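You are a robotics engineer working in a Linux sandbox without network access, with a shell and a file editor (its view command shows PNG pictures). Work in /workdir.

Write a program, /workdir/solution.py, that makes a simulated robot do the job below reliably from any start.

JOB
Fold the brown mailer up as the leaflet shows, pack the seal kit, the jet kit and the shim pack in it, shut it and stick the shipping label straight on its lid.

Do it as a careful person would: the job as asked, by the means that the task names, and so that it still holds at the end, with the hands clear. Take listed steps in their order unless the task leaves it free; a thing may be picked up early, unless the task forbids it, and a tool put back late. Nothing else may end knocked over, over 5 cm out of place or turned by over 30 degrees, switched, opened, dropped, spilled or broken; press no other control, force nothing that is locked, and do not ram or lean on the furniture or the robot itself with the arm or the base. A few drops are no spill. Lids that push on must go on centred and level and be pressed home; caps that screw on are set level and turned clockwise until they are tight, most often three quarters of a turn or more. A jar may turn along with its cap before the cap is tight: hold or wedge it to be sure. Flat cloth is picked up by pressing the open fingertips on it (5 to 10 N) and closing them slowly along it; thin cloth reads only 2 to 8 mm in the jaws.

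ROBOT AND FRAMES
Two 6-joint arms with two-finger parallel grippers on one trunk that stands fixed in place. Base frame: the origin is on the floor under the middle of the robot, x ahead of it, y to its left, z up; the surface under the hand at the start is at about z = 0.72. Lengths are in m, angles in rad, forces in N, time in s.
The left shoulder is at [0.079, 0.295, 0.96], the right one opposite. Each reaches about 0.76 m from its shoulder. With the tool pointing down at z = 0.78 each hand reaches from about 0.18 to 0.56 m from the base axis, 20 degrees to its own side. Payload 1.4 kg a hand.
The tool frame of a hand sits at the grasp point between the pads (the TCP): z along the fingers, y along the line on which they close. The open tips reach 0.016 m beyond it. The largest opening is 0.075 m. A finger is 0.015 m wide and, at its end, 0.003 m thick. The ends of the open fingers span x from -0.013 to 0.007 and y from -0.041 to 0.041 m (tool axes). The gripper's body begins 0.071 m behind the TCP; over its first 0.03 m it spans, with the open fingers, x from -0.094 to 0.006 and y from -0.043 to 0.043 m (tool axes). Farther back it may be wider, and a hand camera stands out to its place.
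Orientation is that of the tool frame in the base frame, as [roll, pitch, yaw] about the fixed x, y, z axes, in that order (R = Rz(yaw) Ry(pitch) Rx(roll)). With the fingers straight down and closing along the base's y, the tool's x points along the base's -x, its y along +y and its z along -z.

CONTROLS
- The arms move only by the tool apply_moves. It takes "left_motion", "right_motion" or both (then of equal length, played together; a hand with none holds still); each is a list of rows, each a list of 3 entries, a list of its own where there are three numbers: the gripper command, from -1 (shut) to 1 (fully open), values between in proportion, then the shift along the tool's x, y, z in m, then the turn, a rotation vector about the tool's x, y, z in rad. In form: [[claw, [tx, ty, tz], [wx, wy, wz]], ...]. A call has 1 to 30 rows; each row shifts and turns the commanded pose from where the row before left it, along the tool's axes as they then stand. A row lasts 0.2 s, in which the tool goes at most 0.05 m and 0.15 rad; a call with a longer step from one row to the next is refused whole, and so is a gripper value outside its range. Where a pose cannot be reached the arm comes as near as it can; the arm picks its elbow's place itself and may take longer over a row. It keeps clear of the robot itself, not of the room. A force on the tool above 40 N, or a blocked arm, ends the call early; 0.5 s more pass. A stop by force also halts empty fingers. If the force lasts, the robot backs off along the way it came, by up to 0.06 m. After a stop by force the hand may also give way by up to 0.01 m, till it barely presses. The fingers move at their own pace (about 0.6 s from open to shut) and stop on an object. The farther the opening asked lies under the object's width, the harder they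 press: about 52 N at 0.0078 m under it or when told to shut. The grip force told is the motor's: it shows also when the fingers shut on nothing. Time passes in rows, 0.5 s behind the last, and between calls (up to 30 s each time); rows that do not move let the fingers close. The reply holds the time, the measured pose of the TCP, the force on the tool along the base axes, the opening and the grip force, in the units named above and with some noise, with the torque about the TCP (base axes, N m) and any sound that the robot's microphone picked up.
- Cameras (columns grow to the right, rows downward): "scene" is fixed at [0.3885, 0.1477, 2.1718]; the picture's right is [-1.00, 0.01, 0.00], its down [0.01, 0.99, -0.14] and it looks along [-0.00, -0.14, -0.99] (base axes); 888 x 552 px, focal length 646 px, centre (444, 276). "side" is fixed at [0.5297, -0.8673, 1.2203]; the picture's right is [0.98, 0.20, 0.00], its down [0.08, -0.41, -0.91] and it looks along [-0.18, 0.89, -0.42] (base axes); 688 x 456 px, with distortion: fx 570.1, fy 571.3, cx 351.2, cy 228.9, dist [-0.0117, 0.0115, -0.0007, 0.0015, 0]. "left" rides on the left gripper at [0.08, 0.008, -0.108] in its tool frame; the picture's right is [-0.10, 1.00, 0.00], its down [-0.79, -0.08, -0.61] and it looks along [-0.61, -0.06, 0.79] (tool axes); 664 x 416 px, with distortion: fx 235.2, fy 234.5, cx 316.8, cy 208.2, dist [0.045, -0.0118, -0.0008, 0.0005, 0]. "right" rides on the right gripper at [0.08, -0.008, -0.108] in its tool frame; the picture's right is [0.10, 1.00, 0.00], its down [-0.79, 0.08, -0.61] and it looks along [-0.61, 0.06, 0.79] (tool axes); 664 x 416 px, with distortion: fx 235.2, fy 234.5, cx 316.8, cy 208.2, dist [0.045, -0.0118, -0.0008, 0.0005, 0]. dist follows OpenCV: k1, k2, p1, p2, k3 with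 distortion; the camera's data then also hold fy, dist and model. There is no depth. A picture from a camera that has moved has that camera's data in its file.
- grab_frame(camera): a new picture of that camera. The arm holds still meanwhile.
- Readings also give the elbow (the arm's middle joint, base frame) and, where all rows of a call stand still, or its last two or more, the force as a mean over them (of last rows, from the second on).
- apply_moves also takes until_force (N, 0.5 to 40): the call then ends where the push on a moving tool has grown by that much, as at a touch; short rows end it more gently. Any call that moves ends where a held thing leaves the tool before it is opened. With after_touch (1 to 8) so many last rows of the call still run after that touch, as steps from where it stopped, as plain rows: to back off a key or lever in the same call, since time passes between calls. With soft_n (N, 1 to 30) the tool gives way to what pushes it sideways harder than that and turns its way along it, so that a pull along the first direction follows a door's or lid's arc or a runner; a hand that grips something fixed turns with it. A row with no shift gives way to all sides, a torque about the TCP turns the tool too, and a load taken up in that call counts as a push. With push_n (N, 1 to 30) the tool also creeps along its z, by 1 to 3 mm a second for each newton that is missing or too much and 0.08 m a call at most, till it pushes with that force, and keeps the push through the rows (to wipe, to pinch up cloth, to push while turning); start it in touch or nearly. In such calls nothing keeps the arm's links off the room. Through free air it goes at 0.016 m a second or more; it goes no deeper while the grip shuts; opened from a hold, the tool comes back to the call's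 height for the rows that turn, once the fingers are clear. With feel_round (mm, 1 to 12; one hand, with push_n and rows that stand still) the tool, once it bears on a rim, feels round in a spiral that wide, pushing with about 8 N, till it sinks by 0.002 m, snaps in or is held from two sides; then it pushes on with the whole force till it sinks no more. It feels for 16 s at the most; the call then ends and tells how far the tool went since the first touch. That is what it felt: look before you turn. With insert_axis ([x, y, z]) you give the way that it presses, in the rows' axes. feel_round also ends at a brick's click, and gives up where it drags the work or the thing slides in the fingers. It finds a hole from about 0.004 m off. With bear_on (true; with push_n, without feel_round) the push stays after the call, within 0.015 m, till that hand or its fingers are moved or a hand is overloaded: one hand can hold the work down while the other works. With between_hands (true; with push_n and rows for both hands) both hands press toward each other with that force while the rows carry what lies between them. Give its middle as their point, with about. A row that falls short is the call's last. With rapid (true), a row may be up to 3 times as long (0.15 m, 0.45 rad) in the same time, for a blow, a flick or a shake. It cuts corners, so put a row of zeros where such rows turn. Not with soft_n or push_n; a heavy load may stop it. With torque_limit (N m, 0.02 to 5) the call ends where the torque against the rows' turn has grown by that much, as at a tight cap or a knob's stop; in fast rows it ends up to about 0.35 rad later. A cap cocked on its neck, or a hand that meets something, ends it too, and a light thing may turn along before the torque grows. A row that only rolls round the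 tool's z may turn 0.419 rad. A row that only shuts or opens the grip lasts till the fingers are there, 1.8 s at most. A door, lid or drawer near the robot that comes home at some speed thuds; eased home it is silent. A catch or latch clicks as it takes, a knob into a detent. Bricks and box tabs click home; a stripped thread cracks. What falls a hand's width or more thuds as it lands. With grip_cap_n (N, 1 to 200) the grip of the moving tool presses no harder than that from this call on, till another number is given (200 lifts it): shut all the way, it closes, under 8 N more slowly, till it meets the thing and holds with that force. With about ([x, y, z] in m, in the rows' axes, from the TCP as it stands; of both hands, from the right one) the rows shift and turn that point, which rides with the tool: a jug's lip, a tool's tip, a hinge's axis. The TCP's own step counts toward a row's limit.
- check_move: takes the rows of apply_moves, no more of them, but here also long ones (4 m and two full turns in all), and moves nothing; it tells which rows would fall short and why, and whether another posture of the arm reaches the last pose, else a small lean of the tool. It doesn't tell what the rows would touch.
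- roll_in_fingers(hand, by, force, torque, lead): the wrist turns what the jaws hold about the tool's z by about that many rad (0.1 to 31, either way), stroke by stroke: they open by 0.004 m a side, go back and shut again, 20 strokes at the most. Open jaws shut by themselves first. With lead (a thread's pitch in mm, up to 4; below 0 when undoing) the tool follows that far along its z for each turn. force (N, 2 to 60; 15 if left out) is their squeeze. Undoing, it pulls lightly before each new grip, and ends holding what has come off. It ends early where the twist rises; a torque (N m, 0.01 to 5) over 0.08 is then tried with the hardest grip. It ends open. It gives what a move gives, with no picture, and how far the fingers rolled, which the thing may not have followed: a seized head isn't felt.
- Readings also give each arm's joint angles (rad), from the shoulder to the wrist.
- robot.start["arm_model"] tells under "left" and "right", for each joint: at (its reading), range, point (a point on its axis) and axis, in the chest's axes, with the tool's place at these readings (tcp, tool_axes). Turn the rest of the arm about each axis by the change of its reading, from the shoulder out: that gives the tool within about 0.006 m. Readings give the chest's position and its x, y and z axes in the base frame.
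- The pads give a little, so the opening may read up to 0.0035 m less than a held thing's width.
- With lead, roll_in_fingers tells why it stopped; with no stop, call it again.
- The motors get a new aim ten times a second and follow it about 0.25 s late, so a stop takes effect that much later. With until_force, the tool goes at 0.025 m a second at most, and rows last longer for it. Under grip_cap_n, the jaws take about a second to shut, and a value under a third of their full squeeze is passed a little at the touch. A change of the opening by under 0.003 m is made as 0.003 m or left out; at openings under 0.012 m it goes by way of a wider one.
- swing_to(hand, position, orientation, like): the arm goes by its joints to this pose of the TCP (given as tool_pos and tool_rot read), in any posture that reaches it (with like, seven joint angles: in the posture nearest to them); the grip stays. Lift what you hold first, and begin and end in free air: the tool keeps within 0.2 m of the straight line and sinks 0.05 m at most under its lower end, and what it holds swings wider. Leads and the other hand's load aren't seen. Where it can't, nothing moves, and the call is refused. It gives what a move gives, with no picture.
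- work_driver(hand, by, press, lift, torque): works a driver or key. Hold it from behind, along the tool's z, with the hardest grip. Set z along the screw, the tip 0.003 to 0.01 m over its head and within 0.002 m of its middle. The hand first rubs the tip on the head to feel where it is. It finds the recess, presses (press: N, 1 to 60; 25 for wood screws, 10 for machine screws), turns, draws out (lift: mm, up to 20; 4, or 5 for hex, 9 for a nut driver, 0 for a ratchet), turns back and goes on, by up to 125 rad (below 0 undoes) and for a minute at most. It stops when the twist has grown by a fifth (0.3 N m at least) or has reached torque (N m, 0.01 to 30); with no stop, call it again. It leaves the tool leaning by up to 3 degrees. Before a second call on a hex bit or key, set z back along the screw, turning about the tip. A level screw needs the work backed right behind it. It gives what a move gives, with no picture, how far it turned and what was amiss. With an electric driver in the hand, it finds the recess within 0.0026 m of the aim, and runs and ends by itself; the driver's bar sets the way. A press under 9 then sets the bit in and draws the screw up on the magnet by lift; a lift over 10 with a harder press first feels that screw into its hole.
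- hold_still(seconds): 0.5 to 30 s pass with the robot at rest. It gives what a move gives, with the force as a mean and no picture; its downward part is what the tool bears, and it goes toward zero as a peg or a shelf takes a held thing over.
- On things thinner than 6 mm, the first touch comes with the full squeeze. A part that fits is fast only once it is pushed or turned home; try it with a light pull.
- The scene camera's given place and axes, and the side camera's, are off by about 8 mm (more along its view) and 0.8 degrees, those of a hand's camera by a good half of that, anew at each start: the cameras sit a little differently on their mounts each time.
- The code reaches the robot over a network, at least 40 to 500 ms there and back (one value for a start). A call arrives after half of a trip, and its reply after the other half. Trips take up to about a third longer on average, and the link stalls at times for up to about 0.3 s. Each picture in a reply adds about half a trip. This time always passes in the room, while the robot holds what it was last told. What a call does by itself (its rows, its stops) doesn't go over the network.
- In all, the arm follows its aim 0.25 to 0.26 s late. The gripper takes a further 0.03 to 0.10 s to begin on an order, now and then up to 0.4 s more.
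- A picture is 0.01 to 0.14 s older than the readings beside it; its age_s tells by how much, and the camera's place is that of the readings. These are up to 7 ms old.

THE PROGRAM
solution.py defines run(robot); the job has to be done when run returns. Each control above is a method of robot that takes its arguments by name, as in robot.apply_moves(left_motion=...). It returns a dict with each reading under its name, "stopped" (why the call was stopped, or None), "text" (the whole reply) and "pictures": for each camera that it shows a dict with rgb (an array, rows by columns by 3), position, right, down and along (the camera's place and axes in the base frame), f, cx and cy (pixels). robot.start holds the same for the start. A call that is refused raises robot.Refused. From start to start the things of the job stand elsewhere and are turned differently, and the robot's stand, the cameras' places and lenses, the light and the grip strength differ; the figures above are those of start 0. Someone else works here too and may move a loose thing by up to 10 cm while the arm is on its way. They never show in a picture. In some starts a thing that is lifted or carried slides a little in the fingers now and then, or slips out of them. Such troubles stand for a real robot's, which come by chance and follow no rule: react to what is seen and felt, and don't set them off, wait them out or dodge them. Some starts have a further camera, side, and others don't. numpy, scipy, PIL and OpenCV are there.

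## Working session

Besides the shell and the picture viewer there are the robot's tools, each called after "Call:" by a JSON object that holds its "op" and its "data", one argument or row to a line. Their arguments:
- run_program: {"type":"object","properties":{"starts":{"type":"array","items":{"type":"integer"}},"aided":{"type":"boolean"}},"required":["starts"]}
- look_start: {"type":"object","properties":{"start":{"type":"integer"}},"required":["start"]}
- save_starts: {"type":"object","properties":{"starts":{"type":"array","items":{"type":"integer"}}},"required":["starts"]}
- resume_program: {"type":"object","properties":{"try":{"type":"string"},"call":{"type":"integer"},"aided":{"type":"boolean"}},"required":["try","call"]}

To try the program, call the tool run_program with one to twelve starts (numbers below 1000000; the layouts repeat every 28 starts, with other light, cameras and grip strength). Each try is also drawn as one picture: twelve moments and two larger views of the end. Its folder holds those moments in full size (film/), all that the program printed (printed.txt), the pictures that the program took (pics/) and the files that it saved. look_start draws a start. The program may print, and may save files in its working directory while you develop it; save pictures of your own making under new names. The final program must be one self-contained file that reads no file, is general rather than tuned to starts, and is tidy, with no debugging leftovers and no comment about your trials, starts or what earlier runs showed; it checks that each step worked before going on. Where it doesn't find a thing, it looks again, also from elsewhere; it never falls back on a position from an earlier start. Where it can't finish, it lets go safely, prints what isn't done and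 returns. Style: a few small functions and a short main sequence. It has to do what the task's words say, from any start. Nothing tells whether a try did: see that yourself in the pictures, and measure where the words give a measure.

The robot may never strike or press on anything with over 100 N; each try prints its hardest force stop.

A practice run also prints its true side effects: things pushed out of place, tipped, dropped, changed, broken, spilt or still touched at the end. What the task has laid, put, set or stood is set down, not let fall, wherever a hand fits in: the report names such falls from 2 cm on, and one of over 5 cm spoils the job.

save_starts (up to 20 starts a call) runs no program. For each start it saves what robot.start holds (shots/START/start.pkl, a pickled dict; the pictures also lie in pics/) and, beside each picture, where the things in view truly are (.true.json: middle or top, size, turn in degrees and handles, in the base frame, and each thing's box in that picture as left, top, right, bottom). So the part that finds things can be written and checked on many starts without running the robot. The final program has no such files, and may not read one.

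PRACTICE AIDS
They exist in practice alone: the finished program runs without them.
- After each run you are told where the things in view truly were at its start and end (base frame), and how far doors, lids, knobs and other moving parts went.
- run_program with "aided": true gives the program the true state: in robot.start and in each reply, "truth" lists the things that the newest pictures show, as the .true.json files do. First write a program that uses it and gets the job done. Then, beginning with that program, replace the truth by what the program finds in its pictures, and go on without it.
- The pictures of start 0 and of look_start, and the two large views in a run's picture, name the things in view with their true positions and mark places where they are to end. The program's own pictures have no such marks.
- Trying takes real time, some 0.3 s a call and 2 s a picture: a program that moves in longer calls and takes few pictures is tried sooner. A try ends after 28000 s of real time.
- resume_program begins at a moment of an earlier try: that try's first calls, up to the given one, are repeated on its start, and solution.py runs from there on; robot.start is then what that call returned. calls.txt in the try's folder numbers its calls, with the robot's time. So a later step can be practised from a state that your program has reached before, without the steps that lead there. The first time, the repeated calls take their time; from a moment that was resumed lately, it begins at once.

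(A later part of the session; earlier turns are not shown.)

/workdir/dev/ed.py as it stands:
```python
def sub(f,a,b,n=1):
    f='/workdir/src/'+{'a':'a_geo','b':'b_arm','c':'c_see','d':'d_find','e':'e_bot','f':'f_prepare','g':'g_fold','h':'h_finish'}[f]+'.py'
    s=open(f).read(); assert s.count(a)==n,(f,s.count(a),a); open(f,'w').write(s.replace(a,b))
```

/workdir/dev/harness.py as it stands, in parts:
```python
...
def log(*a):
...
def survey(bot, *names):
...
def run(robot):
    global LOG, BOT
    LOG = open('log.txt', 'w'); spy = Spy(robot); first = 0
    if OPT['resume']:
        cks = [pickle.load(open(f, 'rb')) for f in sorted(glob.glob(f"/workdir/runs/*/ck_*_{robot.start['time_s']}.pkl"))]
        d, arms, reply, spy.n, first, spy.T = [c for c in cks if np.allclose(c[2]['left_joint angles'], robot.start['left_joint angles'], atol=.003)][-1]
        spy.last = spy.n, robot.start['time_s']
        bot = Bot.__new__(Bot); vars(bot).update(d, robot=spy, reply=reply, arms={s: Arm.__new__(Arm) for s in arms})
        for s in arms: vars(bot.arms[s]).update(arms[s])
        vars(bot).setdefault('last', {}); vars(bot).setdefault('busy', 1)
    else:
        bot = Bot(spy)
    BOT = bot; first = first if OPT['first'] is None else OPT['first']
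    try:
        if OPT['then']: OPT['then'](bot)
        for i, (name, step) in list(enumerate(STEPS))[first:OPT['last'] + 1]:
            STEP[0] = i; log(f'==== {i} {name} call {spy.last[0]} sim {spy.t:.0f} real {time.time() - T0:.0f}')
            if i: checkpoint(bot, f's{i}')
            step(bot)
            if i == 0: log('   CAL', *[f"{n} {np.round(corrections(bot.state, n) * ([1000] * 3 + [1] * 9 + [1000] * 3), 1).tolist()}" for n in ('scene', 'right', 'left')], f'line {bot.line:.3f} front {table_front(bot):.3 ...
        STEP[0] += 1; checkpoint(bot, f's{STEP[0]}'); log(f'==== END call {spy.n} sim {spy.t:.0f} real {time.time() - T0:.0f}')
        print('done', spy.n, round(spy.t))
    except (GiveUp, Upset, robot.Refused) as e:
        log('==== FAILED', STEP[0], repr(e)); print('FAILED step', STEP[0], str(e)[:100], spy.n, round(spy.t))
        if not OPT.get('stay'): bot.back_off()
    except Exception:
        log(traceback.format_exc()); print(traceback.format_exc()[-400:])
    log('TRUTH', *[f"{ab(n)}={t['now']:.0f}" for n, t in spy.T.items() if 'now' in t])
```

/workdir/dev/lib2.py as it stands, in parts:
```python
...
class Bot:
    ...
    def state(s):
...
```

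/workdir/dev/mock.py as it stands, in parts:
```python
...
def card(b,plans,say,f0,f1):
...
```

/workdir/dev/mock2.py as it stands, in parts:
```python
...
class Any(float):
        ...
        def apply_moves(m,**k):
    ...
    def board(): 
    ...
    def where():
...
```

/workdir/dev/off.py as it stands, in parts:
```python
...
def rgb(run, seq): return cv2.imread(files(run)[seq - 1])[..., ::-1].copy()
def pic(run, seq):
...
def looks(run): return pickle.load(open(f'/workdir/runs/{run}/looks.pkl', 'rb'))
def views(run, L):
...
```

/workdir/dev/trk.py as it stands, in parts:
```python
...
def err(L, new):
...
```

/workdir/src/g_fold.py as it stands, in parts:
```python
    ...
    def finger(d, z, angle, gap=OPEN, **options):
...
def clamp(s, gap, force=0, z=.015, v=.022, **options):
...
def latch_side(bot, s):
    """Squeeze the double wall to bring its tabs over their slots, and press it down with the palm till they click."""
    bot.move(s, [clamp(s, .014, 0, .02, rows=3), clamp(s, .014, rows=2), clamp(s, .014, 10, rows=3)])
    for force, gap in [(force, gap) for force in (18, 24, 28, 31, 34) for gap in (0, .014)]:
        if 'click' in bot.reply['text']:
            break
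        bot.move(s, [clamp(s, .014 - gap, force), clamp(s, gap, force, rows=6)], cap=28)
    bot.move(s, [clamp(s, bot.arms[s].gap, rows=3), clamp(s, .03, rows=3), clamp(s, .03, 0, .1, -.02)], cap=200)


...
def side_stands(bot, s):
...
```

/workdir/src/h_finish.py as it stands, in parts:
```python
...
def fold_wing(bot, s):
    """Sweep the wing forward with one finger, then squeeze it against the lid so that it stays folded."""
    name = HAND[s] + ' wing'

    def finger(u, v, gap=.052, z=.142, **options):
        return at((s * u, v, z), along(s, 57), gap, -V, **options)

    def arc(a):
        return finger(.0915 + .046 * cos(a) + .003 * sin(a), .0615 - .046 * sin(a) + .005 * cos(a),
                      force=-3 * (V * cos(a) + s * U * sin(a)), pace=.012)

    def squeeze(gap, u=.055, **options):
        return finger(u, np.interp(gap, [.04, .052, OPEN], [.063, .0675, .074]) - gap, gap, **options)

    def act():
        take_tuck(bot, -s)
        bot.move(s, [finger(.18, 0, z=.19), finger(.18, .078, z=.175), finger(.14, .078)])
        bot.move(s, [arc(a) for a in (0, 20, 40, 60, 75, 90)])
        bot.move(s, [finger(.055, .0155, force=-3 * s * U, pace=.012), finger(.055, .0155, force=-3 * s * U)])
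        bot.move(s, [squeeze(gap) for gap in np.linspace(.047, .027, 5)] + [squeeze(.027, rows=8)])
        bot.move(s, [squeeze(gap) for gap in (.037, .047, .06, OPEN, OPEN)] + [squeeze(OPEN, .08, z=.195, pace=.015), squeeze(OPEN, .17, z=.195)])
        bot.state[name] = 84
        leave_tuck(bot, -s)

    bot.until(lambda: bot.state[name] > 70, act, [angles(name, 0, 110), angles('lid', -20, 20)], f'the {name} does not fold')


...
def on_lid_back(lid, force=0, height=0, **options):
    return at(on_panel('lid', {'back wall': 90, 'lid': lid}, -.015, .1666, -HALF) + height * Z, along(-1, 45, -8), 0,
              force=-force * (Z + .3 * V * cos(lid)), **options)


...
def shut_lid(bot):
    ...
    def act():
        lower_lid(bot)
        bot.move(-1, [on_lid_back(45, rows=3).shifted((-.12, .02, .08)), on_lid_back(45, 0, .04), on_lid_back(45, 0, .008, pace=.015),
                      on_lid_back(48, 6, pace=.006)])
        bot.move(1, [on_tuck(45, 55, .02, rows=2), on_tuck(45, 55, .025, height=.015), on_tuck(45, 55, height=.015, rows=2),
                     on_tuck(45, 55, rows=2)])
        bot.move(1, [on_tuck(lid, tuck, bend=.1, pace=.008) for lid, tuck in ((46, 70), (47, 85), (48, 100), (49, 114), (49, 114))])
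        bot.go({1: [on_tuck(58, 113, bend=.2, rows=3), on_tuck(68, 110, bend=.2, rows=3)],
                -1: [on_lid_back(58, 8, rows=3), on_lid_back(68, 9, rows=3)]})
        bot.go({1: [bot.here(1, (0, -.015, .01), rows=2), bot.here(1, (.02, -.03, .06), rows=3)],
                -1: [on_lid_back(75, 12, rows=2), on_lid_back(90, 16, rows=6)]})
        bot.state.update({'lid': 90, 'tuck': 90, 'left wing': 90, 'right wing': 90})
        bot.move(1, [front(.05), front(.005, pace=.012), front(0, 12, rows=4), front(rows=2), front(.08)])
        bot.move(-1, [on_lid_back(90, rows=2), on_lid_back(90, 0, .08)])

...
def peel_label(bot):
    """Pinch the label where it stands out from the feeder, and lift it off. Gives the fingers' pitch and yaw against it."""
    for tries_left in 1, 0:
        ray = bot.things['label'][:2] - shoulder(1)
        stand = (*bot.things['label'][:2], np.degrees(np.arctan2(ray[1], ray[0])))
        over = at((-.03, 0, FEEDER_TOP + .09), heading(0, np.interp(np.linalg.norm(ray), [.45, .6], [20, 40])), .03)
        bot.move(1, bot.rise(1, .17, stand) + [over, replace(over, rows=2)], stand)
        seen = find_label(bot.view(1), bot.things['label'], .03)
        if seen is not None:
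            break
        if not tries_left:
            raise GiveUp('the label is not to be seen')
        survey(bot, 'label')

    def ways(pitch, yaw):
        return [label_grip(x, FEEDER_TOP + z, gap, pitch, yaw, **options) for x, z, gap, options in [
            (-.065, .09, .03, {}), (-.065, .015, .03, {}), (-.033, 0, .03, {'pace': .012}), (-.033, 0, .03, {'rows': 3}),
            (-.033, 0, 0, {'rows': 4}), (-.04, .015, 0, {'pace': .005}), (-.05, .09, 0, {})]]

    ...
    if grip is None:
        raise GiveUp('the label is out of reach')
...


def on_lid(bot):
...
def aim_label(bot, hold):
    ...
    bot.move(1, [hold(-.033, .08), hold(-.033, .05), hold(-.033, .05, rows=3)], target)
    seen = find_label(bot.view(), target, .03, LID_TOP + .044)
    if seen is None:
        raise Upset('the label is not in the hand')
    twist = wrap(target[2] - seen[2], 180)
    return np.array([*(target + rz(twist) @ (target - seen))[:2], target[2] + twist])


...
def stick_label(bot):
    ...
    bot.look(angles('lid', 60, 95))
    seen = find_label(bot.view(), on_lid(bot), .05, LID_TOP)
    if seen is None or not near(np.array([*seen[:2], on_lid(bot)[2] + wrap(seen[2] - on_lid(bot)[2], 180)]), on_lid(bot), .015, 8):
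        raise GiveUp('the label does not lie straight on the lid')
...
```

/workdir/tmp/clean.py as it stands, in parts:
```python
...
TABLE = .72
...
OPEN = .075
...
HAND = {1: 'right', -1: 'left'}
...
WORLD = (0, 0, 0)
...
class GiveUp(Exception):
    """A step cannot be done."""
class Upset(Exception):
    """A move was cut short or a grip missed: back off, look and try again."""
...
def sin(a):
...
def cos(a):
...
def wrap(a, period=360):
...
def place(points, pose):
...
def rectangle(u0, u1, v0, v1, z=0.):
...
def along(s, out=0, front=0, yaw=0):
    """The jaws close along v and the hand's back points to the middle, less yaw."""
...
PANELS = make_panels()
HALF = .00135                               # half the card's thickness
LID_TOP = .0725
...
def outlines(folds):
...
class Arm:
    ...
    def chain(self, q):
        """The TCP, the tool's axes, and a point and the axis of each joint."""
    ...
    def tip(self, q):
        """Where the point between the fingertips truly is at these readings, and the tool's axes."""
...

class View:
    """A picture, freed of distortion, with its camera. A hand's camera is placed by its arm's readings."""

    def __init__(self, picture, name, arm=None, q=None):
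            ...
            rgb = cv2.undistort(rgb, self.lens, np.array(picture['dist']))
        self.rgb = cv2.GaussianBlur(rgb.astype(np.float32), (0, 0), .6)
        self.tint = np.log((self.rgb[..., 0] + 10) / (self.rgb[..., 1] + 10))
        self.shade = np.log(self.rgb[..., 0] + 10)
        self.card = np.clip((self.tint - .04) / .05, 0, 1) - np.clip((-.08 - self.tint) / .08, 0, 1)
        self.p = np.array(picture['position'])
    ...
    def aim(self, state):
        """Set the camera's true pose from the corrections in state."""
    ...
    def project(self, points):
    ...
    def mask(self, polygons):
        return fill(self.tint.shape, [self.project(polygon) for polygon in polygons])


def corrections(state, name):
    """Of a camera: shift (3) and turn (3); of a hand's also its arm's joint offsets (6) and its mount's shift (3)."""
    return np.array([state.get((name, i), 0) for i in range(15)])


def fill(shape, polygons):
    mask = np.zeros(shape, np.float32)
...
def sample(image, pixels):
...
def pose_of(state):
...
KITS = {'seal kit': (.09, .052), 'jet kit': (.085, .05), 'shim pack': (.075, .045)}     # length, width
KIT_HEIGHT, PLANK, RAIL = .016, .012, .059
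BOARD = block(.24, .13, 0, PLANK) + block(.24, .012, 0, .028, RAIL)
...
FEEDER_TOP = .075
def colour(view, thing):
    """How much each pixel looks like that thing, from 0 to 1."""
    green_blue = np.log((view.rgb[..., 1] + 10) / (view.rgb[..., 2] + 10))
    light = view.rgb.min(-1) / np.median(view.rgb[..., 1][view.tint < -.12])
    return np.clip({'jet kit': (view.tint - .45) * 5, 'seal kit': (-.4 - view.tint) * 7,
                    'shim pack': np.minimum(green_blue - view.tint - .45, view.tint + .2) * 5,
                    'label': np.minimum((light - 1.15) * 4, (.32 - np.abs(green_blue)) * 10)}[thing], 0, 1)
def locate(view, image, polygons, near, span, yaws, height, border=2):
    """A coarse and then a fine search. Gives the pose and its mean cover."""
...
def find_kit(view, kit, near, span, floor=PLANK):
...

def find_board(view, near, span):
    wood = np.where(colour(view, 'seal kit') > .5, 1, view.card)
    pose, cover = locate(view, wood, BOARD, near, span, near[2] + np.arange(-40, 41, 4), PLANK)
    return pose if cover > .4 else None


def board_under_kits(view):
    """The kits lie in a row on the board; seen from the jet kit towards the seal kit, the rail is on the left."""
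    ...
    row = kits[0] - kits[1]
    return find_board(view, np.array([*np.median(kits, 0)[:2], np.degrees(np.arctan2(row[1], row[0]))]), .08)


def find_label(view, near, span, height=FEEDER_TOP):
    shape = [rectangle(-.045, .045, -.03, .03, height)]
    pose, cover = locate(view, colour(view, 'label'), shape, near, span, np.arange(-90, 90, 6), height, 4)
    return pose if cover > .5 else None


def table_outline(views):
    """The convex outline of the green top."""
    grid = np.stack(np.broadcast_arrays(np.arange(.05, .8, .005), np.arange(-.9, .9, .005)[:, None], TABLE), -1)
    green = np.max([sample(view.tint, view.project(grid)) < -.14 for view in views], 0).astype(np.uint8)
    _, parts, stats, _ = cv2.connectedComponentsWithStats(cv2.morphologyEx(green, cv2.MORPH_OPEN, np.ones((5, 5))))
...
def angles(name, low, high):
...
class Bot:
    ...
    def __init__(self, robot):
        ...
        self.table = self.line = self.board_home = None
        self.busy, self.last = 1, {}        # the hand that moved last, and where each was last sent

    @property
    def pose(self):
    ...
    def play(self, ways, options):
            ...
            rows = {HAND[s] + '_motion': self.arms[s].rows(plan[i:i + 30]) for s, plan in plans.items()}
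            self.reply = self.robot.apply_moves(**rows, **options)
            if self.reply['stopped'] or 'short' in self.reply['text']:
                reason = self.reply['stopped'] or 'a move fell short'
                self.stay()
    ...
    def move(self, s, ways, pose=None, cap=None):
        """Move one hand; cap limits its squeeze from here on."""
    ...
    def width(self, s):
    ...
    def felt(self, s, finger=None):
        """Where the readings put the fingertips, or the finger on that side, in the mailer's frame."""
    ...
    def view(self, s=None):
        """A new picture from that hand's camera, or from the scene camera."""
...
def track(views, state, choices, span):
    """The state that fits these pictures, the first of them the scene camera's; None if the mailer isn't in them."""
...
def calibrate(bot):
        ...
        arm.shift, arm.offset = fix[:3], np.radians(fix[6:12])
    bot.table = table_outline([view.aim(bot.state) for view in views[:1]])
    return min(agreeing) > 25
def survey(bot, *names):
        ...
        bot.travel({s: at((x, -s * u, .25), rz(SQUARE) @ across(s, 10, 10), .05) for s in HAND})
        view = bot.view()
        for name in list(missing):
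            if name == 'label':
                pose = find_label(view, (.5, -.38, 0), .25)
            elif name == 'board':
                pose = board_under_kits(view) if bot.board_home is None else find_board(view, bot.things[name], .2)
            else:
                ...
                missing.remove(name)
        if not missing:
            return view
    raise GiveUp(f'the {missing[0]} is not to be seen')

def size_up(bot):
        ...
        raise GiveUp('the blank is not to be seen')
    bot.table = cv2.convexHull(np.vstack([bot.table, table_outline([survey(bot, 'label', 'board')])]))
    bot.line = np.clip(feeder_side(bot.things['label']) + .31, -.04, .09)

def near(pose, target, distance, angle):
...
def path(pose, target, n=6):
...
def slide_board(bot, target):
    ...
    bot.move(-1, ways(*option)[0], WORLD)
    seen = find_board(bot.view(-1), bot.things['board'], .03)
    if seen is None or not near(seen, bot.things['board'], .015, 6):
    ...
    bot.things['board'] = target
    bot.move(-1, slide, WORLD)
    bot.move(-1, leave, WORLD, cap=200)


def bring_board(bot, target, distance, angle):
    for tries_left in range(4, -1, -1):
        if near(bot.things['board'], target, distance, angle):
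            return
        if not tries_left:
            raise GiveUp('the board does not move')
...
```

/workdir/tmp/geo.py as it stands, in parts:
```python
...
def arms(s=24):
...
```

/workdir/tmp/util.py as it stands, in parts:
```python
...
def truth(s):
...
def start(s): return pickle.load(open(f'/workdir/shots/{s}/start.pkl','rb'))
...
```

View /workdir/tmp/t.png

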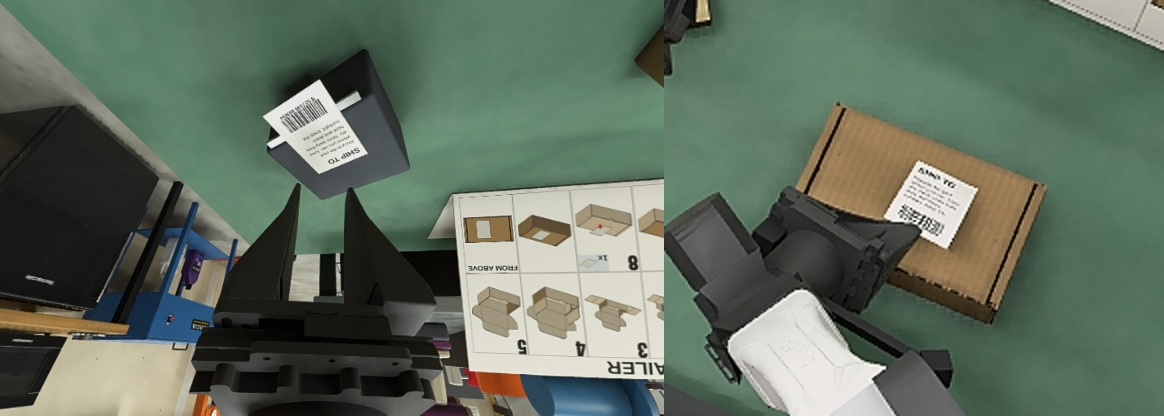

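```bash
cd /workdir; cat > /tmp/x.py <<'EOF'
from ed import sub
sub('c', '''        self.rgb = cv2.GaussianBlur(rgb.astype(np.float32), (0, 0), .6)
        self.tint = np.log((self.rgb[..., 0] + 10) / (self.rgb[..., 1] + 10))
        self.shade = np.log(self.rgb[..., 0] + 10)
''', '''        rgb = cv2.GaussianBlur(rgb.astype(np.float32), (0, 0), .6) + 10
        table = rgb[(rgb[..., 0] < .9 * rgb[..., 1]) & (rgb[..., 2] < rgb[..., 1])][::7]
        self.rgb = rgb * GREEN / np.median(table, 0) if len(table) > 200 else rgb
        self.tint = np.log(self.rgb[..., 0] / self.rgb[..., 1])
        self.shade = np.log(self.rgb[..., 0])
''')
sub('c', '''class View:
    """A picture, freed of distortion, with its camera.''', '''GREEN = np.float32([107, 140, 118])         # pictures are balanced so that the table has this colour


class View:
    """A picture, freed of distortion, with its camera.''')
sub('d', '''    green_blue = np.log((view.rgb[..., 1] + 10) / (view.rgb[..., 2] + 10))
    light = view.rgb.min(-1) / np.median(view.rgb[..., 1][view.tint < -.12])
    return np.clip({'jet kit': (view.tint - .45) * 5, 'seal kit': (-.4 - view.tint) * 7,
''', '''    green_blue, light = np.log(view.rgb[..., 1] / view.rgb[..., 2]), view.rgb.min(-1) / GREEN[1]
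    return np.clip({'jet kit': (view.tint - .45) * 5, 'seal kit': (-.37 - view.tint) * 8,
''')
sub('d', '''def find_board(view, near, span):
    wood = np.where(colour(view, 'seal kit') > .5, 1, view.card)
    pose, cover = locate(view, wood, BOARD, near, span, near[2] + np.arange(-40, 41, 4), PLANK)
    return pose if cover > .4 else None


def board_under_kits(view):''', '''def find_board(view, state, near, span, least=.7):
    mailer = cv2.dilate(view.mask([place(outline, pose_of(state)) for outline in outlines(state)]), np.ones((7, 7)))
    wood = np.maximum(view.card, 0) * (1 - mailer)
    wood = cv2.morphologyEx(np.maximum(wood, colour(view, 'seal kit')), cv2.MORPH_CLOSE, np.ones((9, 9))) + np.minimum(view.card, 0)
    pose, cover = locate(view, wood, BOARD, near, span, near[2] + np.arange(-40, 41, 4), PLANK)
    return pose if cover > least else None


def board_under_kits(view, state):''')
sub('d', '''    return find_board(view, np.array(''', '''    return find_board(view, state, np.array(''')
sub('d', '''def find_label(view, near, span, height=FEEDER_TOP):
    shape = [rectangle(-.045, .045, -.03, .03, height)]
    pose, cover = locate(view, colour(view, 'label'), shape, near, span, np.arange(-90, 90, 6), height, 4)
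    return pose if cover > .5 else None
''', '''def find_label(view, near, span, swing, height=FEEDER_TOP):
    """The label within span and swing of that pose. Its print counts as paper; card and table count against it."""
    white = cv2.morphologyEx(colour(view, 'label'), cv2.MORPH_CLOSE, np.ones((5, 5)))
    shape = [rectangle(-.045, .045, -.03, .03, height)]
    pose, cover = locate(view, white - (1 - white) * np.abs(view.card), shape, near, span, near[2] + np.arange(-swing, swing, 6), height, 4)
    return pose if cover > .6 else None
''')
sub('f', "find_label(view, (.5, -.38, 0), .25)", "find_label(view, (.5, -.38, 0), .25, 90)")
sub('f', "board_under_kits(view) if bot.board_home is None else find_board(view, bot.things[name], .2)",
 "board_under_kits(view, bot.state) if bot.board_home is None else find_board(view, bot.state, bot.things[name], .2)")
sub('f', "find_board(bot.view(-1), bot.things['board'], .03)", "find_board(bot.view(-1), bot.state, bot.things['board'], .03, .4)")
sub('h', "find_label(bot.view(1), bot.things['label'], .03)", "find_label(bot.view(1), bot.things['label'], .03, 18)")
sub('h', "find_label(bot.view(), target, .03, LID_TOP + .044)", "find_label(bot.view(), target, .03, 18, LID_TOP + .044)")
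sub('h', "twist = wrap(target[2] - seen[2], 180)", "twist = target[2] - seen[2]")
sub('h', '''find_label(bot.view(), on_lid(bot), .05, LID_TOP)
    if seen is None or not near(np.array([*seen[:2], on_lid(bot)[2] + wrap(seen[2] - on_lid(bot)[2], 180)]), on_lid(bot), .015, 8):''',
'''find_label(bot.view(), on_lid(bot), .05, 30, LID_TOP)
    if seen is None or not near(seen, on_lid(bot), .015, 8):''')
EOF
cd dev; PYTHONPATH=. python /tmp/x.py; cat > /workdir/dev/fnd.py <<'EOF'
"""finders on the saved starts' first pictures and on a run's surveys"""
import sys; sys.path.insert(0,'/workdir/dev')
import off
from off import *
import re
_l=off.locate; C=[]
def loc(*a,**k):
    r=_l(*a,**k); C.append(r[1]); return r
off.locate=loc
def show(p,t,per): return 'None' if p is None else f'{np.linalg.norm(p[:2]-t[:2])*1000:.0f}/{wrap(p[2]-t[2],per):.0f}'
o={}
for s in range(48):
    st=util.start(s); T=util.truth(s); v=View(st['pictures']['scene'],'scene').aim({})
    m=T['brown mailer']; state={'x':m['centre'][0],'y':m['centre'][1],'yaw':m['yaw']}
    tp=lambda n,d=0:np.array([*T[n]['centre'][:2],T[n]['yaw']+d])
    for k in KITS: o.setdefault(k,[]).append((show(find_kit(v,k,(.45,.2,0),.4),tp(k),180),C[-1]))
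    o.setdefault('board',[]).append((show(find_board(v,state,util.board(s)+[.03,-.03,9],.2,0),util.board(s),360),C[-1]))
    o.setdefault('label',[]).append((show(find_label(v,(.5,-.38,0),.25,90),tp('shipping label',90),180),C[-1]))
for k,r in o.items(): print(k,' '.join(f'{c*100:.0f}:{e}' for e,c in sorted(r,key=lambda x:x[1])))
EOF
python fnd.py
```

```text
seal kit 0:None 3:None 5:None 19:None 25:None 30:None 34:23/0 35:37/-2 38:44/0 39:16/0 40:21/1 41:2/0 41:7/-1 41:28/0 42:15/-1 42:6/0 42:4/1 42:16/0 43:7/0 43:15/1 44:28/1 44:17/0 44:11/0 44:20/0 45:15/1 45:8/-1 45:27/0 46:21/0 46:9/1 46:1/1 46:16/0 47:10/-1 47:10/0 48:16/-1 48:23/0 49:21/-2 49:14/0 49:10/1 49:20/0 50:3/-2 50:10/0 51:18/0 51:13/-1 52:13/0 52:9/0 52:11/0 53:19/0 55:34/0
jet kit 1:None 9:None 15:None 16:None 25:None 33:33/-1 33:13/0 45:28/0 48:43/1 51:15/0 51:8/0 51:18/1 53:10/-1 53:12/0 53:12/-2 53:5/0 53:20/0 53:25/1 54:1/1 54:30/0 55:9/1 55:13/2 55:14/0 55:8/0 55:11/0 56:14/1 56:4/0 56:20/-2 57:15/1 57:22/0 57:17/1 57:30/-1 57:2/1 58:6/-2 58:9/-1 58:18/1 58:9/0 59:14/0 59:7/-1 60:14/1 60:10/0 60:13/-1 61:20/1 61:11/-1 61:18/-1 61:24/0 62:13/-1 62:35/-1
shim pack 18:None 18:None 20:None 20:None 24:None 27:None 33:20/-3 35:25/1 37:21/-85 50:17/1 50:20/-2 60:9/-1 62:33/-2 62:14/-1 63:11/0 63:43/-1 63:2/0 63:14/-1 63:15/2 64:9/-1 64:21/0 65:29/-3 65:25/1 65:7/1 65:6/0 65:24/-3 66:5/-1 66:4/-1 66:27/2 66:19/1 66:15/-1 66:18/-3 66:21/-2 66:13/0 67:14/1 67:10/0 67:14/0 68:1/1 68:6/-1 68:14/-1 68:16/1 68:8/0 69:21/1 69:9/1 69:34/0 69:12/-1 70:18/-1 70:10/0
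board 46:32/0 47:7/0 48:29/0 55:25/-1 60:14/0 64:14/0 65:22/1 66:19/0 67:8/1 72:33/0 73:27/0 74:19/0 77:20/-1 79:15/1 79:15/-1 79:43/0 81:7/0 81:25/0 81:11/1 82:9/0 82:20/0 83:15/0 84:13/-1 84:29/0 84:9/0 85:13/0 85:10/0 85:18/0 86:1/1 87:6/0 87:19/0 88:34/-1 88:10/0 88:2/0 88:5/1 88:22/1 89:17/0 89:27/1 89:8/1 89:12/0 89:7/-1 89:21/-1 90:14/0 90:9/1 90:4/0 90:15/0 91:14/1 91:14/-1
label 64:268/67 68:361/-66 68:353/-89 85:157/25 87:300/8 88:303/-15 88:300/-48 89:396/18 90:371/-40 91:30/0 93:273/10 93:408/26 101:30/-2 101:8/0 101:21/1 102:14/-1 103:15/-2 105:42/2 105:14/1 106:14/1 106:24/-1 106:22/0 106:9/2 107:28/0 107:1/0 107:10/-1 107:27/-2 107:4/2 108:20/-1 108:8/1 108:21/0 108:16/1 108:18/0 108:8/0 109:14/-1 109:9/2 110:4/-1 110:19/0 110:8/0 110:18/-1 110:21/2 110:17/-1 110:7/-3 111:15/-1 111:8/-1 111:5/0 112:13/0 112:24/0
```

```bash
cd /workdir; cat > /tmp/x.py <<'EOF'
from ed import sub
sub('c', '''        return fill(self.tint.shape, [self.project(polygon) for polygon in polygons])
''', '''        return fill(self.tint.shape, [self.project(polygon) for polygon in polygons])

    def crop(self, table, limbs):
        """Grey out what lies off the table, and what the arms hide. A limb is a line of points."""
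        keep = cv2.dilate(self.mask([np.c_[table[:, 0], np.full(len(table), TABLE)]]), np.ones((41, 41)))
        cv2.polylines(keep, [np.round(self.project(limb)).astype(np.int32) for limb in limbs], False, 0, 50)
        self.rgb[keep == 0], self.tint[keep == 0], self.card[keep == 0] = 100, 0, 0
        return self
''')
sub('d', "def find_board(view, state, near, span, least=.7):", "def find_board(view, state, near, span):")
sub('d', "return pose if cover > least else None", "return pose if cover > .5 else None")
sub('f', "bot.things['board'], .03, .4)", "bot.things['board'], .03)")
sub('d', "def find_label(view, near, span, swing, height=FEEDER_TOP):", "def find_label(view, near, span, swing, height=FEEDER_TOP, least=.6):")
sub('d', "return pose if cover > .6 else None", "return pose if cover > least else None")
sub('f', "find_label(view, (.5, -.38, 0), .25, 90)", "find_label(view, (.5, -.38, 0), .25, 90, least=.85)")
sub('f', '''        view = bot.view()
        for name in list(missing):''', '''        view = bot.view()
        bot.table = cv2.convexHull(np.vstack([bot.table, table_outline(view)]))
        view.crop(bot.table, [np.vstack([arm.chain(arm.q)[2], arm.tip(arm.q)[0]]) for arm in bot.arms.values()])
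        for name in list(missing):''')
sub('f', '''        if not missing:
            return view
''', '''        if not missing:
            return
''')
sub('f', "    bot.table = cv2.convexHull(np.vstack([bot.table, table_outline([survey(bot, 'label', 'board')])]))\n", "    survey(bot, 'label', 'board')\n")
sub('f', "table_outline([view.aim(bot.state) for view in views[:1]])", "table_outline(views[0].aim(bot.state))")
sub('d', "def table_outline(views):", "def table_outline(view):")
sub('d', "np.max([sample(view.tint, view.project(grid)) < -.14 for view in views], 0).astype(np.uint8)", "(sample(view.tint, view.project(grid)) < -.14).astype(np.uint8)")
# board: pull on till it is there
sub('f', '''    bot.move(-1, slide, WORLD)
    bot.move(-1, leave, WORLD, cap=200)
''', '''    bot.move(-1, slide, WORLD)
    pull = np.zeros(3)
    for _ in range(4):
        lag = (slide[-1].tip - place(bot.felt(-1), bot.pose)) * [1, 1, 0]
        if np.linalg.norm(lag) > .006:
            pull += 170 * lag
            bot.move(-1, [replace(slide[-1], force=pull.copy(), rows=3)], WORLD)
    bot.move(-1, [replace(slide[-1], rows=2)] + leave, WORLD, cap=200)
''')
# latch
sub('g', '''    bot.move(s, [clamp(s, .014, 0, .02, rows=3), clamp(s, .014, rows=2), clamp(s, .014, 10, rows=3)])
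    for force, gap in [(force, gap) for force in (18, 24, 28, 31, 34) for gap in (0, .014)]:
        if 'click' in bot.reply['text']:
            break
        bot.move(s, [clamp(s, .014 - gap, force), clamp(s, gap, force, rows=6)], cap=28)
    bot.move(s, [clamp(s, bot.arms[s].gap, rows=3), clamp(s, .03, rows=3), clamp(s, .03, 0, .1, -.02)], cap=200)
''', '''    clicks = bot.clicks
    bot.move(s, [clamp(s, .014, 0, .02, rows=3), clamp(s, .014, rows=2), clamp(s, .014, 10, rows=3)])
    for force, squeeze in (23, 28), (26, 35), (28, 40), (29, 45), (30, 45), (31, 50), (31, 35), (31, 50):
        if bot.clicks == clicks:
            bot.move(s, [clamp(s, .014, 12, rows=3), clamp(s, 0, 12, rows=6), clamp(s, 0, force, rows=3)], cap=squeeze)
            bot.move(s, [clamp(s, .014, force, rows=6)])
    bot.move(s, [clamp(s, .014, rows=3), clamp(s, .03, rows=3), clamp(s, .03, 0, .1, -.02)], cap=200)
''')
sub('e', '''            self.reply = self.robot.apply_moves(**rows, **options)
''', '''            self.reply = self.robot.apply_moves(**rows, **options)
            self.clicks += self.reply['text'].count('click')
''')
sub('e', '''        self.busy, self.last = 1, {}        # the hand that moved last, and where each was last sent
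''', '''        self.busy, self.last = 1, {}        # the hand that moved last, and where each was last sent
        self.clicks = 0                     # how many have been heard
''')
# wings
sub('h', '''    def squeeze(gap, u=.055, **options):
        return finger(u, np.interp(gap, [.04, .052, OPEN], [.063, .0675, .074]) - gap, gap, **options)
''', '''    def squeeze(gap, u=.06, **options):
        return finger(u, np.interp(gap, [.03, .045, OPEN], [.064, .069, .074]) - gap, gap, **options)
''')
sub('h', '''        bot.move(s, [finger(.055, .0155, force=-3 * s * U, pace=.012), finger(.055, .0155, force=-3 * s * U)])
        bot.move(s, [squeeze(gap) for gap in np.linspace(.047, .027, 5)] + [squeeze(.027, rows=8)])
        bot.move(s, [squeeze(gap) for gap in (.037, .047, .06, OPEN, OPEN)]''', '''        bot.move(s, [squeeze(.045, .064, force=2 * (V - s * U), pace=.01), squeeze(.045, .064, force=2 * (V - s * U))])
        bot.move(s, [squeeze(gap) for gap in np.linspace(.04, .02, 5)] + [squeeze(.02, rows=4)])
        if bot.width(s) > .04:
            raise Upset('the wing is wedged between the fingers')
        bot.move(s, [squeeze(.02, rows=40)])     # the crease takes its set slowly
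        bot.move(s, [squeeze(gap) for gap in (.037, .047, .06, OPEN, OPEN)]''')
sub('h', "bot.state[name] = 84", "bot.state[name] = 87")
sub('h', "bot.state[name] > 70, act, [angles(name, 0, 110)", "bot.state[name] > 77, act, [angles(name, 0, 110)")
# lid
sub('h', '''-.015, .1666, -HALF) + height * Z, along(-1, 45, -8), 0,
              force=-force * (Z + .3 * V * cos(lid)), **options)''', '''-.02, .1846, -HALF) + height * Z, along(-1, 45, -8), 0,
              force=-force * (Z * sin(lid) + V * cos(lid)), **options)''')
sub('h', "on_lid_back(48, 6, pace=.006)", "on_lid_back(47, 4, pace=.006)")
sub('h', "on_lid_back(58, 8, rows=3), on_lid_back(68, 9, rows=3)", "on_lid_back(58, 5, rows=3), on_lid_back(68, 6, rows=3)")
sub('h', "on_lid_back(75, 12, rows=2), on_lid_back(90, 16, rows=6)", "on_lid_back(75, 8, rows=2), on_lid_back(90, 11, rows=6)")
EOF
cd dev; PYTHONPATH=. python /tmp/x.py; sed -i "s/vars(bot).setdefault('last', {}); /vars(bot).setdefault('last', {}); vars(bot).setdefault('clicks', 0); /" harness.py; grep -n "find_\|survey\|table" mock2.py | cut -c1-200; cat trk.py | head -30
```

```text
90:    g['find_board']=g['board_under_kits']=lambda *a:board()
94:    g['find_kit']=lambda v,k,*a:kitpose(k)
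95:    g['find_label']=lambda v,near,span,height=None:W['label'] if height is None else np.array(near)
130:                    if k!='tip' and P[:,2].min()-mg<.724: note((wh,'table'),(round((P[:,2].min()-mg-.72)*1000),s,k,f'{i}/{n}'))
168:    print(f'start {n}: t={robot.t:.0f} calls={robot.n} pics={robot.pics} line={bot.line:.3f} front={g["table_front"](bot):.2f}')
"""re-run the tracker on saved looks: python trk.py RUN_START [indices]"""
from off import *
def err(L, new):
    T = L['truth']; t = T['brown mailer']
    o = [f"err {np.round((pose_of(new)[:2] - t['centre'][:2]) * 1000)}/{wrap(new['yaw'] - t['yaw']):.1f}"]
    for k in dict.fromkeys(k for c in L['choices'] for k in c[0]):
        o.append(f"{''.join(w[0] for w in k.split())} {L['state'][k]:.0f}>{new[k]:.0f}({T[k]['now'] if k in T else 0:.0f}{'?' * (k not in T or T[k]['n'] < L['n'] - 3)})")
    return ' '.join(o)
if __name__ == '__main__':
    run = sys.argv[1]; LL = looks(run)
    for i in map(int, sys.argv[2:]) if sys.argv[2:] else range(len(LL)):
        L = LL[i]; vs = views(run, L); t = time.time(); new = track(vs, L['state'], L['choices'], L['span'])
        print(i, err(L, new) if new else None, f'{time.time() - t:.1f}s')
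        overlay(vs, new or L['state'], f'/workdir/tmp/trk{i}.png')
```

```bash
cd /workdir; cat > /tmp/x.py <<'EOF'
from ed import sub
sub('g', '''        if bot.clicks == clicks:
            bot.move(s, [clamp(s, .014, 12, rows=3), clamp(s, 0, 12, rows=6), clamp(s, 0, force, rows=3)], cap=squeeze)
''', '''        if bot.clicks > clicks:
            break
        with suppress(Upset):
            bot.move(s, [clamp(s, .014, 12, rows=3), clamp(s, 0, 12, rows=6), clamp(s, 0, force, rows=3)], cap=squeeze)
''')
sub('g', "'the left side does not lock', 2)", "'the left side does not lock')")
sub('g', "'the right side does not lock', 2)", "'the right side does not lock')")
sub('g', '''def side_stands(bot, s):
    return bot.state[HAND[s] + ' outer wall'] > 80 and bot.state['back wall'] > 80
''', '''def side_stands(bot, s):
    outer = bot.state[HAND[s] + ' outer wall']
    if 25 < outer < 80:
        raise GiveUp(f'the {HAND[s]} side has sprung open')
    return outer >= 80 and bot.state['back wall'] > 80
''')
EOF
cd dev; PYTHONPATH=. python /tmp/x.py; sed -i "s/lambda v,near,span,height=None:/lambda v,near,span,swing,height=None,least=0:/" mock2.py
cat > cmp.py <<'EOF'
"""re-run the tracker on a run's looks and tell where it differs from the logged result: cmp.py RUN_START [every]"""
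from trk import *
run=sys.argv[1]; LL=looks(run); n=0
for i,L in list(enumerate(LL))[::int(sys.argv[2])]:
    new=track(views(run,L),L['state'],L['choices'],L['span']); old=L['new']; n+=1
    if not new or not old or np.abs(pose_of(new)-pose_of(old)).dot([1000,1000,2])>3 or max(abs(new[k]-old[k]) for k in PANELS)>4:
        print(run,i,'old',old and err(L,old),'| new',new and err(L,new))
print(run,n,'looks')
EOF
(OMP_NUM_THREADS=1 timeout 500 python cmp.py 081_start8 1 > /tmp/a.txt & OMP_NUM_THREADS=1 timeout 500 python cmp.py 081_start25 1 > /tmp/b.txt; wait); cat /tmp/a.txt /tmp/b.txt | cut -c1-220
cat > /tmp/y.py <<'EOF'
import sys; sys.path.insert(0,'/workdir/dev')
from off import *
L=looks('081_start8')[-1]; st=L['new']
v=View(pic('081_start8',125),'scene').aim(st)
t=np.array([*place((.02,0,0),pose_of(st))[:2],st['yaw']+90]); print(t,find_label(v,t,.03,18,LID_TOP+.044))
EOF
python /tmp/y.py
```

```text
081_start8 0 old err [17. 46.]/-22.0 | new err [-4.  4.]/0.4
081_start8 1 old err [ 0. 11.]/-4.0 | new err [-4.  4.]/0.2
081_start8 2 old err [-4.  4.]/0.4 | new err [-4.  4.]/0.4
081_start8 3 old err [-4.  4.]/-0.2 riw 11>22(12) | new err [-4.  4.]/-0.2 riw 11>11(12)
081_start8 4 old err [-4.  5.]/0.2 riw 22>23(24) | new err [-4.  5.]/0.2 riw 22>23(24)
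081_start8 5 old err [-4.  5.]/-0.1 liw 11>23(13) | new err [-4.  5.]/-0.1 liw 11>12(13)
081_start8 6 old err [-4.  4.]/0.6 liw 23>26(26) | new err [-4.  4.]/0.6 liw 23>26(26)
081_start8 7 old err [-5.  4.]/-0.2 rbe 12>92(23) | new err [-5.  4.]/-0.2 rbe 12>22(23)
081_start8 8 old err [-4.  4.]/0.0 rbe 92>94(93) | new err [-4.  4.]/0.0 rbe 92>94(93)
081_start8 9 old err [-3.  5.]/0.5 lbe 12>92(17) | new err [-3.  5.]/0.5 lbe 12>15(17)
081_start8 10 old err [78. 30.]/2.0 lbe 92>94(93) | new err [-3.  5.]/0.4 lbe 92>94(93)
081_start8 11 old err [-4.  5.]/0.3 bw 39>39(41?) rbe 94>91(92) lbe 94>90(89) | new err [-4.  5.]/0.3 bw 39>39(41?) rbe 94>90(92) lbe 94>90(89)
081_start8 12 old err [-4.  5.]/0.6 fw 11>27(14?) rfe 0>-1(0) lfe 0>0(0) | new err [-4.  5.]/0.6 fw 11>16(14?) rfe 0>-1(0) lfe 0>0(0)
081_start8 13 old err [-97.   6.]/0.2 fw 27>129(29?) rfe -1>-0(0) lfe 0>1(0) | new err [-4.  6.]/0.2 fw 27>30(29?) rfe -1>-0(0) lfe 0>1(0)
081_start8 14 old err [-4.  8.]/0.2 | new err [-4.  8.]/0.2
081_start8 15 old err [-3.  5.]/0.5 fw 92>96(96?) rfe -40>91(-45) lfe -40>-44(-45) | new err [-3.  5.]/0.5 fw 92>97(96?) rfe -40>-45(-45) lfe -40>-44(-45)
081_start8 16 old err [-4.  3.]/0.5 rfe 91>85(92) fw 96>88(88?) | new err [-4.  3.]/0.5 rfe 91>85(92) fw 96>88(88?)
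081_start8 17 old err [60.  5.]/-3.0 lfe 91>95(92) fw 88>88(88?) | new err [-4.  5.]/0.3 lfe 91>95(92) fw 88>88(88?)
081_start8 18 old err [12.  3.]/-2.0 | new err [-4.  5.]/0.0
081_start8 19 old err [-4.  5.]/-0.0 | new err [-4.  5.]/-0.0
081_start8 20 old err [-3.  6.]/0.7 bw 83>90(82) | new err [-3.  6.]/0.7 bw 83>81(82)
081_start8 21 old err [-8. 94.]/0.0 low 90>90(90) lwt 85>84(88) liw 95>95(92) bw 90>85(84?) | new err [-5.  6.]/0.5 low 90>90(90) lwt 85>84(88) liw 95>95(92) bw 90>85(84?)
081_start8 22 old err [ -6. -78.]/0.5 | new err [-6.  5.]/0.5
081_start8 23 old err [ 9. -3.]/0.0 row 90>88(90) rwt 85>87(79) riw 95>98(100) bw 90>88(86?) | new err [-5.  6.]/0.6 row 90>88(90) rwt 85>87(79) riw 95>98(100) bw 90>88(86?)
081_start8 27 old err [-5.  6.]/0.4 | new err [-5.  6.]/0.4
081_start8 28 old err [-5.  7.]/-0.4 rw 84>95(84) l 0>1(-1?) | new err [-5.  7.]/-0.4 rw 84>95(84) l 0>1(-1?)
081_start8 29 old err [-5.  6.]/-0.2 lw 84>83(82) l 1>4(1?) | new err [-5.  6.]/-0.2 lw 84>83(82) l 1>4(1?)
081_start8 30 old err [-4.  6.]/0.3 t 53>75(51?) l 4>45(2?) | new err [-4.  6.]/0.3 t 53>49(51?) l 4>5(2?)
081_start8 31 old err [-6.  7.]/-0.2 l 45>90(44) | new err [-6.  7.]/-0.2 l 45>47(44)
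081_start8 32 old err [-5.  6.]/0.3 l 90>89(91?) t 90>95(88?) | new err [-5.  6.]/0.2 l 90>33(91?) t 90>56(88?)
081_start8 33 looks
081_start25 0 old err [10. 72.]/-3.0 | new err [-8. -2.]/-0.0
081_start25 1 old err [-3. 10.]/-1.0 | new err [-9. -3.]/-0.3
081_start25 2 old err [-9. -2.]/0.4 | new err [-9. -2.]/0.4
081_start25 3 old err [-9. -3.]/-0.0 riw 11>22(11) | new err [-9. -3.]/-0.0 riw 11>11(11)
081_start25 4 old err [-8. -3.]/-0.4 riw 22>23(23) | new err [-8. -3.]/-0.4 riw 22>23(23)
081_start25 5 old err [-10.  -2.]/0.2 liw 11>25(13) | new err [-10.  -2.]/0.2 liw 11>14(13)
081_start25 6 old err [-8. -2.]/0.1 liw 25>25(26) | new err [-8. -2.]/0.1 liw 25>25(26)
081_start25 7 old err [-9. -3.]/0.3 rbe 12>92(16) | new err [-9. -3.]/0.3 rbe 12>16(16)
081_start25 8 old err [-8. -3.]/0.5 rbe 92>94(93) | new err [-8. -3.]/0.5 rbe 92>94(93)
081_start25 9 old err [-9. -2.]/-0.5 lbe 12>92(17) | new err [-9. -2.]/-0.5 lbe 12>15(17)
081_start25 10 old err [90. 17.]/-1.0 lbe 92>95(92) | new err [-9. -2.]/0.5 lbe 92>95(92)
081_start25 11 old err [-8. -2.]/0.3 bw 39>40(41?) rbe 94>92(91) lbe 95>90(90) | new err [-8. -2.]/0.3 bw 39>40(41?) rbe 94>92(91) lbe 95>90(90)
081_start25 12 old err [-9. -3.]/0.2 fw 11>25(12?) rfe 0>0(0) lfe 0>-0(0?) | new err [-9. -3.]/0.2 fw 11>14(12?) rfe 0>0(0) lfe 0>-0(0?)
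081_start25 13 old err [14. -2.]/1.0 fw 25>27(26?) rfe 0>1(0?) lfe -0>0(0) | new err [-8. -3.]/0.2 fw 25>27(26?) rfe 0>1(0?) lfe -0>0(0)
081_start25 14 old err [-104.  -41.]/0.2 | new err [-8. -2.]/0.2
081_start25 15 old err [-7. -3.]/0.2 | new err [-7. -3.]/0.2
081_start25 16 old err [-9. -3.]/-0.2 fw 92>96(96?) rfe -40>91(-44) lfe -40>-43(-44) | new err [-9. -3.]/-0.2 fw 92>96(96?) rfe -40>-44(-44) lfe -40>-43(-44)
081_start25 17 old err [-8. -3.]/-0.0 rfe 91>90(92) fw 96>88(88?) | new err [-8. -3.]/-0.0 rfe 91>90(92) fw 96>88(88?)
081_start25 18 old err [49.  5.]/2.0 lfe 91>70(91) fw 88>88(88?) | new err [-8. -2.]/0.4 lfe 91>70(91) fw 88>88(88?)
081_start25 19 old err [-8. -1.]/0.4 | new err [-8. -1.]/0.4
081_start25 20 old err [-9. -2.]/-0.0 bw 83>90(82) | new err [-9. -2.]/-0.0 bw 83>81(82)
081_start25 21 old err [  0. 180.]/0.0 low 90>91(90) lwt 85>83(80) liw 95>95(99) bw 90>85(84?) | new err [-9. -1.]/0.2 low 90>91(90) lwt 85>83(80) liw 95>95(99) bw 90>85(84?)
081_start25 22 old err [  -8. -241.]/-0.1 | new err [-8. -3.]/-0.1
081_start25 23 old err [  4. -10.]/-1.0 row 90>90(90) rwt 85>87(82) riw 95>98(98?) bw 90>88(86?) | new err [-8. -1.]/0.2 row 90>90(90) rwt 85>87(82) riw 95>98(98?) bw 90>88(86?)
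081_start25 28 old err [-9. -1.]/-0.1 | new err [-9. -1.]/-0.1
081_start25 29 old err [-9.  0.]/0.4 rw 84>73(71) l 0>3(-0?) | new err [-9.  0.]/0.4 rw 84>73(71) l 0>3(-0?)
081_start25 30 old err [-9. -1.]/-0.3 lw 84>85(84) l 3>5(2?) | new err [-9. -1.]/-0.3 lw 84>85(84) l 3>5(2?)
081_start25 31 old err [-9. -0.]/0.5 t 53>75(52?) l 5>45(1?) | new err [-9. -0.]/0.5 t 53>46(52?) l 5>4(1?)
081_start25 32 old err [-7. -0.]/1.0 l 45>7(3) | new err [-8. -0.]/1.0 l 45>7(3)
081_start25 33 old err [-8. -0.]/0.5 l 7>45(3?) t 55>75(53?) | new err [-8. -0.]/0.5 l 7>7(3?) t 55>55(53?)
081_start25 34 old err [-8. -1.]/0.9 l 45>8(4) | new err [-8. -1.]/0.9 l 45>8(4)
081_start25 35 old err [-8. -0.]/0.6 l 8>45(4?) t 55>75(54?) | new err [-8. -0.]/0.6 l 8>8(4?) t 55>54(54?)
081_start25 36 old err [-9. -1.]/0.2 l 45>23(20) | new err [-9. -1.]/0.3 l 45>23(20)
081_start25 37 old err [-8. -1.]/0.6 l 23>45(6?) t 55>75(57?) | new err [-8. -1.]/0.6 l 23>10(6?) t 55>57(57?)
081_start25 38 old err [-8. -1.]/1.1 l 45>10(6) | new err [-8. -1.]/1.1 l 45>10(6)
081_start25 40 looks
[ 0.40405668 -0.0218189   3.28063825] [ 0.38305668 -0.0218189  -2.71936175]
```

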